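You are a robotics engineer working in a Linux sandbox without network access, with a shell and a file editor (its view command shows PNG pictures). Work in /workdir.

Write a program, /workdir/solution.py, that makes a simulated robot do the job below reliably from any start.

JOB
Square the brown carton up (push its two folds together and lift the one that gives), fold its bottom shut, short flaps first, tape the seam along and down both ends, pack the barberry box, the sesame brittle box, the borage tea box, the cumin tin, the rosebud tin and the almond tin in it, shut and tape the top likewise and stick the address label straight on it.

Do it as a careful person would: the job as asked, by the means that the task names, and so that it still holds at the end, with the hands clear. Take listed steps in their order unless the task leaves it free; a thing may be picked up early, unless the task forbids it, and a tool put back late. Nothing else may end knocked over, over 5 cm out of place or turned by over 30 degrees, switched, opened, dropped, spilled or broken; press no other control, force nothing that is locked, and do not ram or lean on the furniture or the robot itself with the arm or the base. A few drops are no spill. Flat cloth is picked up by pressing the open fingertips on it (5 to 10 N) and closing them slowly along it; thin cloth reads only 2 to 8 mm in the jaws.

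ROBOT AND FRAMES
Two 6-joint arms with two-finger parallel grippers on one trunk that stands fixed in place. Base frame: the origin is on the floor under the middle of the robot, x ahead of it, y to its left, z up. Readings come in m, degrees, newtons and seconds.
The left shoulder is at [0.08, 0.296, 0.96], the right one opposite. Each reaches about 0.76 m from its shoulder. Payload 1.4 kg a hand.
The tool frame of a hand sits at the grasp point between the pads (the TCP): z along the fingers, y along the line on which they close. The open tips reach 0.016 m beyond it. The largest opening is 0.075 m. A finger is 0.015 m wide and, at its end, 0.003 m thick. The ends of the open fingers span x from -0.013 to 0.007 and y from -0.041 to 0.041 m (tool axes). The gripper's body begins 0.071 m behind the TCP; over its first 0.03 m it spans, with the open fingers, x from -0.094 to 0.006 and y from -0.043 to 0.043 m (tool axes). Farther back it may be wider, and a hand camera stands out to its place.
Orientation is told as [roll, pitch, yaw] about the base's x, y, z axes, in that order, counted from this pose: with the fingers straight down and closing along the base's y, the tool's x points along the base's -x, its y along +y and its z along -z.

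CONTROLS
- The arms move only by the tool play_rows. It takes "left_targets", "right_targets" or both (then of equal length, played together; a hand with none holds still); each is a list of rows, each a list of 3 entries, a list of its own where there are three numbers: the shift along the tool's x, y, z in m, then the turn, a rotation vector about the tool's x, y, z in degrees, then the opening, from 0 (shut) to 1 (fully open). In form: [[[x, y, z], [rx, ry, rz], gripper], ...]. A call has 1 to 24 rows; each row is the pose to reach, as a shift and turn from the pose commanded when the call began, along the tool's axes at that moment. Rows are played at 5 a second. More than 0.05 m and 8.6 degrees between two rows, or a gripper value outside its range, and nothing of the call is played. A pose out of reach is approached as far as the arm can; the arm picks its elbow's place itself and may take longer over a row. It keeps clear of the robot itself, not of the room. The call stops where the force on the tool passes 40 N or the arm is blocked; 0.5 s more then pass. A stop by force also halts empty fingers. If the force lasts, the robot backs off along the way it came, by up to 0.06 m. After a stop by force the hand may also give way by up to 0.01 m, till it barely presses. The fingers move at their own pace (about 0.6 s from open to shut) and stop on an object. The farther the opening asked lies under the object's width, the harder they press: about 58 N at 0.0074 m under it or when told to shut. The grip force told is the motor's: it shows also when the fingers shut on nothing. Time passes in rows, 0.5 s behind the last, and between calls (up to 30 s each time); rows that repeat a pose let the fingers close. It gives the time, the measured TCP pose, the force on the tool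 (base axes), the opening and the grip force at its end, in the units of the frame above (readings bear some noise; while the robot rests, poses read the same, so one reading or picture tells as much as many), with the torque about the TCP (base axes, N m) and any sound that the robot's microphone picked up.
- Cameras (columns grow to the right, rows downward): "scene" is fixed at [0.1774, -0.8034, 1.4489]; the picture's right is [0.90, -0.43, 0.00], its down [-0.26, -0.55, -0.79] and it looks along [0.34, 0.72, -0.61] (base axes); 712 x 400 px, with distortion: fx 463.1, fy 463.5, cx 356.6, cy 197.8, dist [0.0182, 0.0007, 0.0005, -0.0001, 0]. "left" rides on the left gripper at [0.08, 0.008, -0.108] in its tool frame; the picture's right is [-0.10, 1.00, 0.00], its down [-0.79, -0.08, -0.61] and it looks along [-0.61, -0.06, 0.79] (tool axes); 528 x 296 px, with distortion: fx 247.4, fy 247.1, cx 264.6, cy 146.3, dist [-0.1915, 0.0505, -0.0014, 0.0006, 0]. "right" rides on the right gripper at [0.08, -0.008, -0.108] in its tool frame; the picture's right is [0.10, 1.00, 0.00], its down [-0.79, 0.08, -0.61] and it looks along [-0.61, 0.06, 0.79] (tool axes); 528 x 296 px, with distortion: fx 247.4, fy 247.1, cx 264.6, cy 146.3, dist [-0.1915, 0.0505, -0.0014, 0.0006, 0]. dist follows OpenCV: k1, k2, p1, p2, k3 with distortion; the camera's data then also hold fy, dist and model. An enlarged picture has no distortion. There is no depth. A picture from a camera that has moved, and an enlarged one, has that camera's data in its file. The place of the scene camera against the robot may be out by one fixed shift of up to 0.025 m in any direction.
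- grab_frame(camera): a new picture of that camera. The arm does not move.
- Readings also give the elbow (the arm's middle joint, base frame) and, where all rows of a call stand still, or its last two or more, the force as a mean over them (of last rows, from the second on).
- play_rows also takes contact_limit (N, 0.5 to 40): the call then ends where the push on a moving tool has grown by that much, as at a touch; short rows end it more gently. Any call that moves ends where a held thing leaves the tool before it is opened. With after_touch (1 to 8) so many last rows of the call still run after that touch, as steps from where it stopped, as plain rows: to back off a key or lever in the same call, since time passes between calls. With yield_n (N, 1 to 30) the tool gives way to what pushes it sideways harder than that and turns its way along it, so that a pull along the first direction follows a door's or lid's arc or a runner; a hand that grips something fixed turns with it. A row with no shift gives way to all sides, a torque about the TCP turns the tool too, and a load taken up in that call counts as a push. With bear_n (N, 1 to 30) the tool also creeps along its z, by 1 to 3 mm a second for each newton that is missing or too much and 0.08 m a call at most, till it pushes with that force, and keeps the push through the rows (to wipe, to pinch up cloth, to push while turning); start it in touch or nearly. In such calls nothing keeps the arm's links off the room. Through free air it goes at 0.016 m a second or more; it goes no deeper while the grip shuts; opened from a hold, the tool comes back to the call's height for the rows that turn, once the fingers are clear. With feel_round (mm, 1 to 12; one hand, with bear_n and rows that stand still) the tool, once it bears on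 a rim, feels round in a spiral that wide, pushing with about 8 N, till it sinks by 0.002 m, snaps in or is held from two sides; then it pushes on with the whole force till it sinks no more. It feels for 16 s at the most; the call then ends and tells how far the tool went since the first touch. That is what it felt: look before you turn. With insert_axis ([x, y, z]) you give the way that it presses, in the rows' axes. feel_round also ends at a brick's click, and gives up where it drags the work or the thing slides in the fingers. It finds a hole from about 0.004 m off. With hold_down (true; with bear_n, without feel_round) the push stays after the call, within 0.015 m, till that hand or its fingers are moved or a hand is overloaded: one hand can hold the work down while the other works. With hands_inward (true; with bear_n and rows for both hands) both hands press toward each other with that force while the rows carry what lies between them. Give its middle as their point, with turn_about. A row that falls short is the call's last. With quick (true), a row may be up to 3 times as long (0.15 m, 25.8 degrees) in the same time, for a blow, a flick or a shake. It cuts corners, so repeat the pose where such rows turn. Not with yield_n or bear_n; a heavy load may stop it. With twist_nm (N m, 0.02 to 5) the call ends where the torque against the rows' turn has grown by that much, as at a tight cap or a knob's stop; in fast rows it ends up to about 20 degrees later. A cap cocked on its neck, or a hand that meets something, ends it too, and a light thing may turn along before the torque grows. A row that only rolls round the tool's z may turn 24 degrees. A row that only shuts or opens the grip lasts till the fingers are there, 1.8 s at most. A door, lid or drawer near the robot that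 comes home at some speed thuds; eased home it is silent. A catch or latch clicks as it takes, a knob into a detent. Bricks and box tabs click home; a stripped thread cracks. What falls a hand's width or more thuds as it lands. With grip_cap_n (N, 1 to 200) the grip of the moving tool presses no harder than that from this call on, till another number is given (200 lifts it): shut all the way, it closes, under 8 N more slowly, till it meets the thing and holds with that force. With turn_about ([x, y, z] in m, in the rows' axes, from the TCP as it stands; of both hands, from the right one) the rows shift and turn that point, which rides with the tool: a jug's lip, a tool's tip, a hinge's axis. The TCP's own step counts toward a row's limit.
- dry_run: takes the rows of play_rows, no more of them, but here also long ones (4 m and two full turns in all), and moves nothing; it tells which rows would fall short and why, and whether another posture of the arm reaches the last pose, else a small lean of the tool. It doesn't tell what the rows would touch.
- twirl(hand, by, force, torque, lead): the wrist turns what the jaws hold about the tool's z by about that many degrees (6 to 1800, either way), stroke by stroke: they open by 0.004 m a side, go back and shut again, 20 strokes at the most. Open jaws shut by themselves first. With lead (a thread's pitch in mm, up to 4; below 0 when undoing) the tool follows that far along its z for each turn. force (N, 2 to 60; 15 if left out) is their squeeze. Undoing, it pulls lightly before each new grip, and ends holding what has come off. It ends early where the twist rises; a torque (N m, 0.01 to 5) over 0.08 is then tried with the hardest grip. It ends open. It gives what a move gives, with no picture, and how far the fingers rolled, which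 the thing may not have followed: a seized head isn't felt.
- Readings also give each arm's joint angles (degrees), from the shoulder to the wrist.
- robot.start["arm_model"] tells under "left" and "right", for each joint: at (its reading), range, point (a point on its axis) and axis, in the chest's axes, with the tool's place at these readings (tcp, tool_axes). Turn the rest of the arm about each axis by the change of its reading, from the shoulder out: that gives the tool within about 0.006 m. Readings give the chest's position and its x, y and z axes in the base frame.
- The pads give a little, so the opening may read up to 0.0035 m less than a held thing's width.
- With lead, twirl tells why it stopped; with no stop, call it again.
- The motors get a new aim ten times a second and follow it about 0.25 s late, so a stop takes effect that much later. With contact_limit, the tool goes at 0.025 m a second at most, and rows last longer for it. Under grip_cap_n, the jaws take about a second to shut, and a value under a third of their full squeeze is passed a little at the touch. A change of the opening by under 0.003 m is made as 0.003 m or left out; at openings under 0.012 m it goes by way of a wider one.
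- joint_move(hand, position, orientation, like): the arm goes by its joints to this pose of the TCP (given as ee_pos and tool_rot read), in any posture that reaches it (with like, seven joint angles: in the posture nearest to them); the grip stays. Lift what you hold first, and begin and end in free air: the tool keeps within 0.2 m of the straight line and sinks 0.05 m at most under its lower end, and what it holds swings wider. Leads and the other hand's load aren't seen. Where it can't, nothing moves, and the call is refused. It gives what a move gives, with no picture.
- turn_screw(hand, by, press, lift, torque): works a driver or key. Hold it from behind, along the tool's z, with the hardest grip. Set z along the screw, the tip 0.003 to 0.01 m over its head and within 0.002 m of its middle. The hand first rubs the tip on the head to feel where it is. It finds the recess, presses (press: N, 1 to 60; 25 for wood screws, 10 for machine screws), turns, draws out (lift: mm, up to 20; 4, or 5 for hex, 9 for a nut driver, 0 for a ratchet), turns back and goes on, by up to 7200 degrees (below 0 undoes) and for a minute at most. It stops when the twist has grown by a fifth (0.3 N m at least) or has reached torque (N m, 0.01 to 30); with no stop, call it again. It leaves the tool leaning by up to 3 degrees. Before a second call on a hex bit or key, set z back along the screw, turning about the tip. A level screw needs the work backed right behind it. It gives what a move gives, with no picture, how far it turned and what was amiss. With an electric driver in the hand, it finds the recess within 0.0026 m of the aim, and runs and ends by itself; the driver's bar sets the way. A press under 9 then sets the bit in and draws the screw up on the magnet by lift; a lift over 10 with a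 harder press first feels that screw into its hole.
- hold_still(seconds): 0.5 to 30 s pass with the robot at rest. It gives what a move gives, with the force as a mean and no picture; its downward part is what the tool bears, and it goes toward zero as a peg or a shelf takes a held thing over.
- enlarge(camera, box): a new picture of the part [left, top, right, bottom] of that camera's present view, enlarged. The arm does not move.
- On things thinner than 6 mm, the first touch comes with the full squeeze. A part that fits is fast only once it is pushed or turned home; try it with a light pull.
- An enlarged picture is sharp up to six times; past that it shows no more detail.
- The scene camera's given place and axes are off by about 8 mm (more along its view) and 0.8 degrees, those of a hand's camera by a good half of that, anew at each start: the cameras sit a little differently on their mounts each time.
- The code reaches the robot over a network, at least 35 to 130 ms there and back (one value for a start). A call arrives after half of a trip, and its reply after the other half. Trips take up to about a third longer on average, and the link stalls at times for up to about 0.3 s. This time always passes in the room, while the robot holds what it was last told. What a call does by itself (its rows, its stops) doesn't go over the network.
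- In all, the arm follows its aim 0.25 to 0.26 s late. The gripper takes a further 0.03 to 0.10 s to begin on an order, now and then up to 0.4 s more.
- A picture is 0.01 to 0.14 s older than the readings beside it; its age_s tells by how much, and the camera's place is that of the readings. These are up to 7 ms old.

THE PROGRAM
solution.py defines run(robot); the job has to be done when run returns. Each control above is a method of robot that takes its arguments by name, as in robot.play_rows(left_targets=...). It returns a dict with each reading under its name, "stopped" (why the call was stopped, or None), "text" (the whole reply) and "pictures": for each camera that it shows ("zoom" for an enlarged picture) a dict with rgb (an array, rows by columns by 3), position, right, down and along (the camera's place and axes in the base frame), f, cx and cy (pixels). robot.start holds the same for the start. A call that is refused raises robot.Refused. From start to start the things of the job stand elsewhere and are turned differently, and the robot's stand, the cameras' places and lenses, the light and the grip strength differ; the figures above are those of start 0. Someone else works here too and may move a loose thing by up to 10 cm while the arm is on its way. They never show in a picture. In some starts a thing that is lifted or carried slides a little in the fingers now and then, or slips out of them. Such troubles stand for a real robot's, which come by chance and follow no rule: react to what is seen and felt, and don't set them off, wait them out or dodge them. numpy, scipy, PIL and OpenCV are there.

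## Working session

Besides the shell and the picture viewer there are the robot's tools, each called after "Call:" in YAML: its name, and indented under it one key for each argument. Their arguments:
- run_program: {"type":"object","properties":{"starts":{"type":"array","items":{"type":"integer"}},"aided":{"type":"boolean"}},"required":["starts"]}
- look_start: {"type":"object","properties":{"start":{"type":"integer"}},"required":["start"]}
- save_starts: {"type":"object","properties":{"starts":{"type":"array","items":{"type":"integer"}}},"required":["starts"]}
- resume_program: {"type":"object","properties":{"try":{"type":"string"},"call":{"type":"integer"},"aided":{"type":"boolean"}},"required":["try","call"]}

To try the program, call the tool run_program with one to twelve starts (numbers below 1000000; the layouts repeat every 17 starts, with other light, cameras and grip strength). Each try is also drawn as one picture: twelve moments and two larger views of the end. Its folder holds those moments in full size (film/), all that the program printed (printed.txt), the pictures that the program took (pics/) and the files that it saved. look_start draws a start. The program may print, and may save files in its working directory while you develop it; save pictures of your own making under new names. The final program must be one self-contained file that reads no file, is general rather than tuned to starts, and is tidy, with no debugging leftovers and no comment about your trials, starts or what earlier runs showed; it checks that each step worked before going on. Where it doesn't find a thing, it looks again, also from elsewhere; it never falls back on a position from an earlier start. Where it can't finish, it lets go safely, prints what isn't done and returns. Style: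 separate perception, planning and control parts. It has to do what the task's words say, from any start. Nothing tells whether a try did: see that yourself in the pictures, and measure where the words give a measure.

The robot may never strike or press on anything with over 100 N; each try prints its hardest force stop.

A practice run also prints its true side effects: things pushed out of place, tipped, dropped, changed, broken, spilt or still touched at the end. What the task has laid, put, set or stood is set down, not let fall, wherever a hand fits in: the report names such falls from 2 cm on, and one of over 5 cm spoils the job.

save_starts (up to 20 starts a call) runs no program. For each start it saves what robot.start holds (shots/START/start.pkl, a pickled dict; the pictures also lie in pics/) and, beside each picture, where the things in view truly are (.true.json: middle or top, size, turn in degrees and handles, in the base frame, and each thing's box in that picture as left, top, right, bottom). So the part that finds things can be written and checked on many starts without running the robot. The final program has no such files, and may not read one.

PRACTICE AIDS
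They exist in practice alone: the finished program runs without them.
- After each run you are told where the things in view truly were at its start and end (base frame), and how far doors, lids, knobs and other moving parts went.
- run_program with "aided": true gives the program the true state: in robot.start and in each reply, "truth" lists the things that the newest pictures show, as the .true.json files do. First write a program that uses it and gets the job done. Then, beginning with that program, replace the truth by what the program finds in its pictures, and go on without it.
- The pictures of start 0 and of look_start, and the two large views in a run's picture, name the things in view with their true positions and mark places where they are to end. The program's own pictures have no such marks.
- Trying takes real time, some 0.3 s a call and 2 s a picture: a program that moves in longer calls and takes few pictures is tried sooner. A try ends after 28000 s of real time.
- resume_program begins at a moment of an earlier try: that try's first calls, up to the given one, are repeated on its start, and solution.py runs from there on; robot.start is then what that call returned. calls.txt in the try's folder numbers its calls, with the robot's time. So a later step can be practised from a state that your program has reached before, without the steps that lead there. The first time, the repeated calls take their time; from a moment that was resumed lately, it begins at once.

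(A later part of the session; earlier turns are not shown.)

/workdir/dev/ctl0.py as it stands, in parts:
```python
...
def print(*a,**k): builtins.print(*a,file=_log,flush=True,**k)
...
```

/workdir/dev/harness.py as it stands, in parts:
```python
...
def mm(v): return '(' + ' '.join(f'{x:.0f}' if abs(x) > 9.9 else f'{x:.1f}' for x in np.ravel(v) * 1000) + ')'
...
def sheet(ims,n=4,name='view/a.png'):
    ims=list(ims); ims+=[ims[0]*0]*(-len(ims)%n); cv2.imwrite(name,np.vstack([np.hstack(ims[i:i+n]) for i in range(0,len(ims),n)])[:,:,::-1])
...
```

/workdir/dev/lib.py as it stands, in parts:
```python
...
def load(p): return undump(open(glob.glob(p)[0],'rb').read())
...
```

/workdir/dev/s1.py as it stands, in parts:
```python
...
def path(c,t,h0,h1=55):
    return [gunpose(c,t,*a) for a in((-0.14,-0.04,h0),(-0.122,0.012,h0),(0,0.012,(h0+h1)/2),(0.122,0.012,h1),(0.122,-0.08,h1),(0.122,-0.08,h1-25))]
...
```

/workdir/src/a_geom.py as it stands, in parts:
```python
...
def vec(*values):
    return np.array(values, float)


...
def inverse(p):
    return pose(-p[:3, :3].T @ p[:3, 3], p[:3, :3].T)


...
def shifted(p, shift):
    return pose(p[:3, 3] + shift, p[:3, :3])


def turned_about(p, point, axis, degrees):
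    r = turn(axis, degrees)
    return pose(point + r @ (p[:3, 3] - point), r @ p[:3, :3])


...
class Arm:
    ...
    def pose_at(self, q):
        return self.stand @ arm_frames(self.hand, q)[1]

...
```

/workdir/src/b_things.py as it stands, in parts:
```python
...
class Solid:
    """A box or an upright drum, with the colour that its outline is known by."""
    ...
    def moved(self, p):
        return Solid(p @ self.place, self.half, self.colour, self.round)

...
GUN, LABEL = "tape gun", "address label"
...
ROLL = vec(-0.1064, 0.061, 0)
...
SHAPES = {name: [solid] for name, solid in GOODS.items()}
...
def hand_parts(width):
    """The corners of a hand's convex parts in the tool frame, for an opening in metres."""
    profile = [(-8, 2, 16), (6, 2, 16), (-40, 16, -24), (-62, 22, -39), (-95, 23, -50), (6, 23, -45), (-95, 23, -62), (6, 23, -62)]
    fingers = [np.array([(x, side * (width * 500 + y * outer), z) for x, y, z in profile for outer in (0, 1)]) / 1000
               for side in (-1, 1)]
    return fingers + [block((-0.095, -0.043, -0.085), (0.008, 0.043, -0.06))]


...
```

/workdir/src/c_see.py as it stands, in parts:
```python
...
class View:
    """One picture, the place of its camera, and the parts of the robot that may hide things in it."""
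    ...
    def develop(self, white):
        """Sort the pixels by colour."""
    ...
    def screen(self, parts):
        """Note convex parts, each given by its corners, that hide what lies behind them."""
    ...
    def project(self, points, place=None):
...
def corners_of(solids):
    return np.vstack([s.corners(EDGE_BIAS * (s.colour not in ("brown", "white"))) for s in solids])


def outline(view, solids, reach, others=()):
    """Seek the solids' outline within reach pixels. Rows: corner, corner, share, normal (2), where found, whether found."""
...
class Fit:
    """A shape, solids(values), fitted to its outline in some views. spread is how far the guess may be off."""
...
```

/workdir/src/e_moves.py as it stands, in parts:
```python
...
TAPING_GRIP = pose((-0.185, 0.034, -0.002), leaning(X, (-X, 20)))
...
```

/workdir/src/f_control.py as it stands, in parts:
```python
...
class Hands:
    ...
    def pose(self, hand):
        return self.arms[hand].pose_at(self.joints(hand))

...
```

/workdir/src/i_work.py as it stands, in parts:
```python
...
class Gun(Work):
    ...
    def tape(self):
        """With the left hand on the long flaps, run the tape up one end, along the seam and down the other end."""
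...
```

View /workdir/runs/084_start13/snap_9999.jpg

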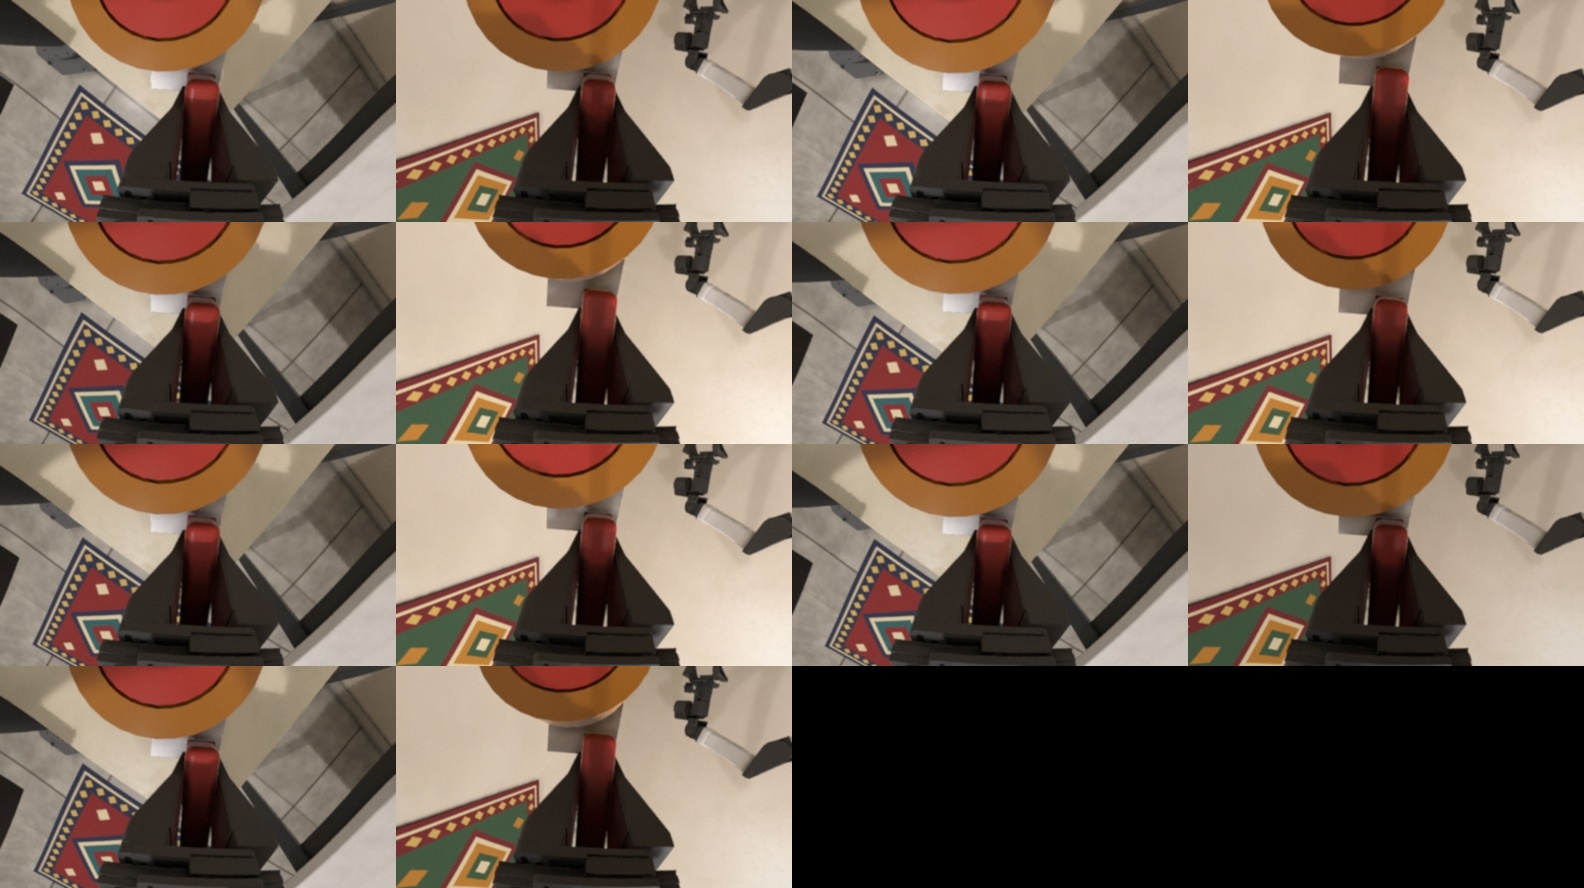

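```bash
cd /workdir; sed -n 1,215p src/c_see.py; ls runs/084*/pics | grep right.png | wc -l
```

```text
# ======================================================================================
# Perception: pictures, outlines, and the fitting of shapes to them
# ======================================================================================

# Hue from and to, least and most saturation, least and most brightness; all against the table's colour.
COLOURS = {
    "white": (80, 140, 0.06, 0.24, 0.9, 9), "dark": (0, 360, 0, 0.6, 0, 0.5),
    "red": (-16, 13, 0.4, 9, 0.17, 9), "pink": (14, 48, 0.27, 0.9, 0.2, 9), "purple": (54, 92, 0.27, 9, 0.2, 9),
    "blue": (104, 150, 0.3, 9, 0.27, 9), "green": (172, 250, 0.2, 9, 0.17, 9), "yellow": (-95, -69, 0.38, 9, 0.17, 9),
    "orange": (-69, -45, 0.52, 9, 0.17, 9), "brown": (-68, -32, 0.13, 0.52, 0.15, 9),
}
COLOUR_BIT = {name: 1 << k for k, name in enumerate(COLOURS)}
EDGE_BIAS = 0.001  # coloured outlines show about this much inside the true ones


def sample(image, pixels, how=cv2.INTER_NEAREST):
    pixels = np.clip(pixels, -9, 9999).astype(np.float32)
    return cv2.remap(image, pixels[..., 0], pixels[..., 1], how, borderMode=cv2.BORDER_REPLICATE)


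class View:
    """One picture, the place of its camera, and the parts of the robot that may hide things in it."""

    def __init__(self, camera, picture):
        self.camera, self.rgb = camera, picture["rgb"]
        self.size = vec(self.rgb.shape[1], self.rgb.shape[0])
        self.focal, self.middle = vec(picture["f"], picture.get("fy", picture["f"])), vec(picture["cx"], picture["cy"])
        self.lens = np.asarray(picture.get("dist", np.zeros(5)), float)
        axes = np.column_stack([picture["right"], picture["down"], picture["along"]])
        self.place = self.told = pose(picture["position"], Rotation.from_matrix(axes).as_matrix())
        self.screens, self.open = [], np.ones(self.rgb.shape[:2], np.uint8)
        self.joints = self.mount = self.white = self.classes = None

    def develop(self, white):
        """Sort the pixels by colour."""
        self.white = white.astype(np.float32)
        light = cv2.GaussianBlur((self.rgb.astype(np.float32) + 4) / self.white, (0, 0), 0.7)
        red, green, blue = np.moveaxis(np.log(light), 2, 0)
        hue, saturation, bright = np.degrees(np.arctan2(blue - green, red - green)), np.hypot(blue - green, red - green), light.max(2)
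        self.classes = np.zeros(hue.shape, np.uint16)
        for name, (first, last, pale, deep, dark, light) in COLOURS.items():
            fits = ((hue - first) % 360 < last - first) & (saturation >= pale) & (saturation < deep) & (bright > dark) & (bright < light)
            self.classes[fits] |= COLOUR_BIT[name]

    def screen(self, parts):
        """Note convex parts, each given by its corners, that hide what lies behind them."""
        self.screens, hidden = [], np.zeros(self.rgb.shape[:2], np.uint8)
        for corners in parts:
            depths = self.local(corners)[:, 2]
            if depths.min() > 0.01:
                order, flat = self.hull(corners)
                self.screens.append((flat, depths.min()))
                ring = np.vstack([corners[order] + (corners[np.roll(order, -1)] - corners[order]) * k for k in (0, 0.3, 0.6)])
                cv2.fillConvexPoly(hidden, cv2.convexHull(np.clip(self.project(ring), -3000, 3000).astype(np.int32)), 1)
        self.open = 1 - cv2.dilate(hidden, np.ones((13, 13), np.uint8))

    def local(self, points, place=None):
        place = self.place if place is None else place
        return (np.atleast_2d(points) - place[:3, 3]) @ place[:3, :3]

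    def project(self, points, place=None):
        local = self.local(points, place)
        x, y = local[:, :2].T / np.maximum(local[:, 2], 0.005)
        k1, k2, p1, p2 = self.lens[:4]
        r = x * x + y * y
        scale = 1 + k1 * r + k2 * r * r
        bent = np.column_stack([x * scale + 2 * p1 * x * y + p2 * (r + 2 * x * x), y * scale + p1 * (r + 2 * y * y) + 2 * p2 * x * y])
        return bent * self.focal + self.middle

    def directions(self, pixels):
        """Unit rays through pixels, in the camera's axes."""
        flat = cv2.undistortPoints(((pixels - self.middle) / self.focal)[:, None], np.eye(3), self.lens)[:, 0]
        rays = np.column_stack([flat, np.ones(len(flat))])
        return rays / np.linalg.norm(rays, axis=1, keepdims=True)

    def within(self, pixels, border=0):
        return np.all((pixels >= border) & (pixels <= self.size - 1 - border), axis=1)

    def hull(self, corners):
        local = self.local(corners)
        flat = local[:, :2] / np.maximum(local[:, 2:], 0.005)
        order = cv2.convexHull(flat.astype(np.float32), returnPoints=False)[:, 0]
        return order, flat[order]

    def shows(self, points, *colours):
        """For each point: whether it is in open view, and whether its pixel has one of the colours."""
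        pixels = self.project(points)
        seen = self.within(pixels, 1) & (self.local(points)[:, 2] > 0.03)
        column, row = np.where(seen[:, None], np.rint(pixels), 0).astype(int).T
        seen &= self.open[row, column] > 0
        return seen, seen & (self.classes[row, column] & sum(COLOUR_BIT[c] for c in colours) > 0)


def table_colour(views):
    """The colour of the bare table in one camera's pictures."""
    grid = np.array([(x, y, TABLE) for x in np.arange(0.33, 0.65, 0.015) for y in np.arange(-0.55, 0.55, 0.015)])
    found = []
    for view in views:
        pixels = view.project(grid)
        column, row = pixels[view.within(pixels) & (view.local(grid)[:, 2] > 0.05)].astype(int).T
        found.append(cv2.blur(view.rgb, (3, 3))[row, column][view.open[row, column] > 0])
    logs = np.log(np.vstack(found) + 4.0)
    logs = logs[logs.mean(1) > np.percentile(logs.mean(1), 30)]
    tints = logs[:, ::2] - logs[:, 1:2]
    usual = np.median(tints[tints[:, 0] < np.percentile(tints[:, 0], 60)], axis=0)
    return np.exp(np.median(logs[np.linalg.norm(tints - usual, axis=1) < 0.05], axis=0))


def corners_of(solids):
    return np.vstack([s.corners(EDGE_BIAS * (s.colour not in ("brown", "white"))) for s in solids])


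def outline(view, solids, reach, others=()):
    """Seek the solids' outline within reach pixels. Rows: corner, corner, share, normal (2), where found, whether found."""
    corners = corners_of(solids)
    ends = np.cumsum([len(UNIT_DRUM if s.round else UNIT_BLOCK) for s in solids])
    groups = np.split(np.arange(len(corners)), ends[:-1])
    bodies = [corners[group] for group in groups] + [s.corners() for s in others]
    every = [*solids, *others]
    colours = [s.colour for s in every]
    hulls, depths = [view.hull(body) for body in bodies], [view.local(body)[:, 2] for body in bodies]
    rows, pixel = [np.zeros((0, 7))], 1 / view.focal[0]
    for k, (group, (order, flat)) in enumerate(zip(groups, hulls)):
        if colours[k] is None or depths[k].min() < 0.02 or len(order) < 3:
            continue
        lengths = np.linalg.norm(np.roll(flat, -1, 0) - flat, axis=1) / pixel
        stops = np.cumsum(lengths)
        marks = np.arange(1, stops[-1], max(4, stops[-1] / 120))
        edge = np.searchsorted(stops, marks)
        share = 1 - (stops[edge] - marks) / lengths[edge]
        a, b = group[order[edge]], group[np.roll(order, -1)[edge]]
        points = corners[a] + (corners[b] - corners[a]) * share[:, None]
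        pixels, local = view.project(points), view.local(points)
        along = view.project(points + (corners[b] - corners[a]) * 1e-3) - pixels
        normals = along[:, ::-1] * vec(1, -1) / (np.linalg.norm(along, axis=1, keepdims=True) + 1e-12)
        at, keep = local[:, :2] / local[:, 2:], view.within(pixels, 4)
        for j, (_, other) in enumerate(hulls):
            if j != k and len(other) > 2 and depths[j].min() > 0.01 and keep.any():
                if colours[j] == colours[k]:
                    keep &= (depth_inside(other, at + normals * 0.7 * pixel) < 0) & (depth_inside(other, at + normals * 6 * pixel) < 0)
                else:
                    keep &= (depth_inside(other, at) < -2 * pixel) | ~every[j].hides(view.place[:3, 3], points)
        for other, depth in view.screens:
            if len(other) > 2 and keep.any():
                keep &= (depth_inside(other, at) < -5 * pixel) | (local[:, 2] < depth)
        if keep.any():
            rows.append(np.column_stack([a[keep], b[keep], share[keep], normals[keep],
                                         *find_edges(view, colours[k], pixels[keep], normals[keep], reach)]))
    return np.vstack(rows)


def find_edges(view, colour, pixels, normals, reach):
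    """Where a colour ends along each normal, as a coordinate along that normal, and whether it does."""
    steps = np.arange(-reach - 4, reach + 5)
    lines = pixels[:, None] + normals[:, None] * steps[:, None]
    inside = (sample(view.classes, lines) & COLOUR_BIT[colour] > 0).astype(float)
    score = ndimage.correlate1d(inside, vec(1, 1, 1, 0, -1, -1, -1) / 3, axis=1)[:, 4:-4]
    best, row = np.argmax(score - 0.3 * np.abs(steps[4:-4]) / reach, axis=1), np.arange(len(pixels))
    red, green, blue = np.moveaxis(sample(view.rgb, lines, cv2.INTER_LINEAR) / view.white, 2, 0)
    hue = sum(COLOURS[colour][:2]) / 2
    tint = blue if colour == "white" else (red - green) * cosd(hue) + (blue - green) * sind(hue)
    near = ndimage.gaussian_filter1d(tint, 0.7, axis=1)[row[:, None], best[:, None] + np.arange(1, 8)]
    fall = np.maximum(near[:, :-1] - near[:, 1:], 0) ** 2 + 1e-9
    edge = pixels + normals * (best - reach + fall @ np.arange(-2.5, 3) / fall.sum(1))[:, None]
    return np.sum(edge * normals, axis=1), (score[row, best] > 0.6) & view.within(edge, 3)


def misses(view, corners, rows, place=None):
    """How far an outline lies from its edges in the picture, in milliradians."""
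    a, b = corners[rows[:, 0].astype(int)], corners[rows[:, 1].astype(int)]
    pixels = view.project(a + (b - a) * rows[:, 2:3], place)
    return (np.sum(pixels * rows[:, 3:5], axis=1) - rows[:, 5]) * 1000 / view.focal[0]


class Fit:
    """A shape, solids(values), fitted to its outline in some views. spread is how far the guess may be off."""

    def __init__(self, solids, guess, spread, views, reaches=(0.03, 0.015, 0.008, 0.005), others=()):
        guess, spread = np.asarray(guess, float), np.asarray(spread, float)
        x = np.zeros(len(guess))
        ranges = [max(0.1, np.linalg.norm(view.local(corners_of(solids(guess)).mean(0)))) for view in views]
        for reach in reaches:
            shape = solids(guess + x * spread)
            rows = [outline(view, shape, int(np.clip(reach / far * view.focal[0], 3, 60)), others) for view, far in zip(views, ranges)]
            found = [r[r[:, 6] > 0] for r in rows]

            def residuals(y):
                corners = corners_of(solids(guess + y * spread))
                return np.concatenate([misses(view, corners, r) * far for view, r, far in zip(views, found, ranges)])

            x, doubt = robust_fit(residuals, x, reach * 300, weight=0.05)
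        self.values, self.doubt = guess + x * spread, doubt * spread
        self.count = int(np.sum(np.abs(residuals(x)) < 3))
        self.share = self.count / max(1, sum(map(len, rows)))

    def good(self, share=0.55, count=25):
        return self.share >= share and self.count >= count


def shift_and_turn(place, values):
    return turned_about(shifted(place, vec(values[0], values[1], 0)), place[:3, 3] + vec(values[0], values[1], 0), Z, values[2])


def fit_thing(name, place, views, spread=(0.02, 0.02, 20), others=(), **options):
    """Fit a thing that rests on a level surface; gives its place and the fit."""
    fit = Fit(lambda values: solids_of(name, shift_and_turn(place, values)), np.zeros(3), spread, views, others=others, **options)
    return shift_and_turn(place, fit.values), fit


# ======================================================================================
# Perception: finding things on the table
# ======================================================================================

56
```

```bash
cd /workdir; cat > /tmp/a.py <<'E'
exec(open('dev/lib.py').read())
import json
H,E=load('runs/065_start13/ck3.pkl')[:2]
vs,W,cal,white,T,ex=load(sorted(glob.glob('runs/084*/fit_*tape.pkl'))[0]); v0=vs[0]
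arm=cal.arms['right']; mount=inverse(arm.pose_at(v0.joints+arm.offsets))@v0.place
fs=sorted(glob.glob('runs/084*/pics/*_right.png'),key=lambda f:int(os.path.basename(f).split('_')[0]))
HELD=[SHAPES[GUN][0],Solid(pose(ROLL-Z*.004),(.0545,.0545,.025),'orange',True),SHAPES[GUN][1]]
def slid(v): return shifted(turned_about(inverse(TAPING_GRIP),vec(0,0,.008),Y,v[3]),v[:3])
ims=[]
for k,f in enumerate(fs):
    if k%8<2: continue
    j=json.load(open(f[:-3]+'json')); j['rgb']=cv2.imread(f)[:,:,::-1].copy(); v=View('right',j); v.place=mount; v.develop(white['right']); v.screen(hand_parts(.0218))
    if k%8==2: g=np.zeros(4); print()
    fit=Fit(lambda x:[s.moved(slid(x)) for s in HELD],g,(.008,.002,.008,6),[v],(.012,.008,.004,.003))
    g=fit.values; G=TAPING_GRIP@slid(g)
    print(mm(G[:3,3]),f'{g[3]:.1f} n{fit.count} s{fit.share:.2f}',end=' | ')
    if k in (2,7,10,15,50,55):
        im=v.rgb.copy(); S=[s.moved(slid(g)) for s in HELD]; C=corners_of(S)
        for r in outline(v,S,5): p=v.project(C[int(r[0])]+(C[int(r[1])]-C[int(r[0])])*r[2])[0]; cv2.circle(im,tuple(p.round().astype(int).tolist()),1,(0,255,0) if r[6] else (0,255,255),-1)
        ims.append(im[:220,80:400])
sheet([cv2.resize(i,None,fx=1.5,fy=1.5) for i in ims],3)
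E
python3 /tmp/a.py
```

```text
(-0.5 0.2 -2.6) -2.4 n80 s0.91 | (-1.2 0.1 -5.9) -4.0 n86 s1.00 | (-1.8 0.1 -8.8) -5.2 n86 s1.00 | (-1.6 0.1 -8.1) -5.0 n84 s0.98 | (-1.5 -0.1 -9.0) -4.9 n66 s0.76 | (-1.7 -0.0 -8.7) -5.2 n86 s1.00 | 
(-1.2 0.5 -1.5) -2.3 n79 s0.92 | (0.1 0.3 -12) -5.3 n87 s0.99 | (-0.1 0.2 -13) -5.6 n88 s1.00 | (-0.1 0.2 -13) -5.6 n87 s0.99 | (7.3 0.0 -6.6) -3.1 n74 s0.97 | (7.4 -0.0 -6.0) -2.8 n75 s0.99 | 
(-0.7 0.1 0.5) -2.0 n77 s0.92 | (1.7 0.1 -10) -5.1 n84 s1.00 | (1.5 0.1 -11) -5.4 n83 s0.99 | (1.5 0.1 -11) -5.3 n83 s0.99 | (2.0 0.1 -9.3) -4.6 n82 s0.98 | (6.6 0.1 -7.3) -3.7 n77 s0.99 | 
(-0.5 0.3 -1.3) -2.4 n78 s0.93 | (0.2 0.1 -11) -5.1 n87 s1.00 | (0.0 0.2 -12) -5.4 n87 s1.00 | (0.0 0.1 -12) -5.4 n87 s1.00 | (0.4 0.0 -11) -4.9 n84 s0.98 | (0.0 0.1 -12) -5.5 n87 s0.99 | 
(0.3 0.1 -1.6) -2.4 n80 s0.93 | (-0.2 0.1 -3.8) -3.7 n86 s1.00 | (-0.7 0.1 -5.9) -4.5 n86 s1.00 | (-0.6 0.0 -6.1) -4.7 n85 s0.99 | (-0.4 -0.1 -5.7) -4.4 n66 s0.77 | (2.6 -0.1 -4.8) -4.1 n81 s1.00 | 
(-0.9 0.2 -0.5) -2.2 n79 s0.92 | (-1.9 0.2 -4.9) -4.3 n84 s1.00 | (-1.9 0.1 -5.2) -4.5 n84 s1.00 | (-2.3 0.1 -7.2) -5.3 n81 s0.96 | (-1.8 -0.1 -5.6) -4.6 n64 s0.75 | (-1.8 -0.0 -4.8) -4.3 n84 s1.00 | 
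(-1.2 0.2 -2.1) -2.5 n80 s0.93 | (3.4 0.1 -15) -4.8 n83 s0.99 | (3.5 0.2 -15) -4.7 n83 s0.99 | (7.0 0.3 -13) -4.0 n77 s0.97 | (7.5 0.2 -11) -3.1 n78 s1.00 | (7.4 0.2 -12) -3.3 n78 s1.00 | 
```

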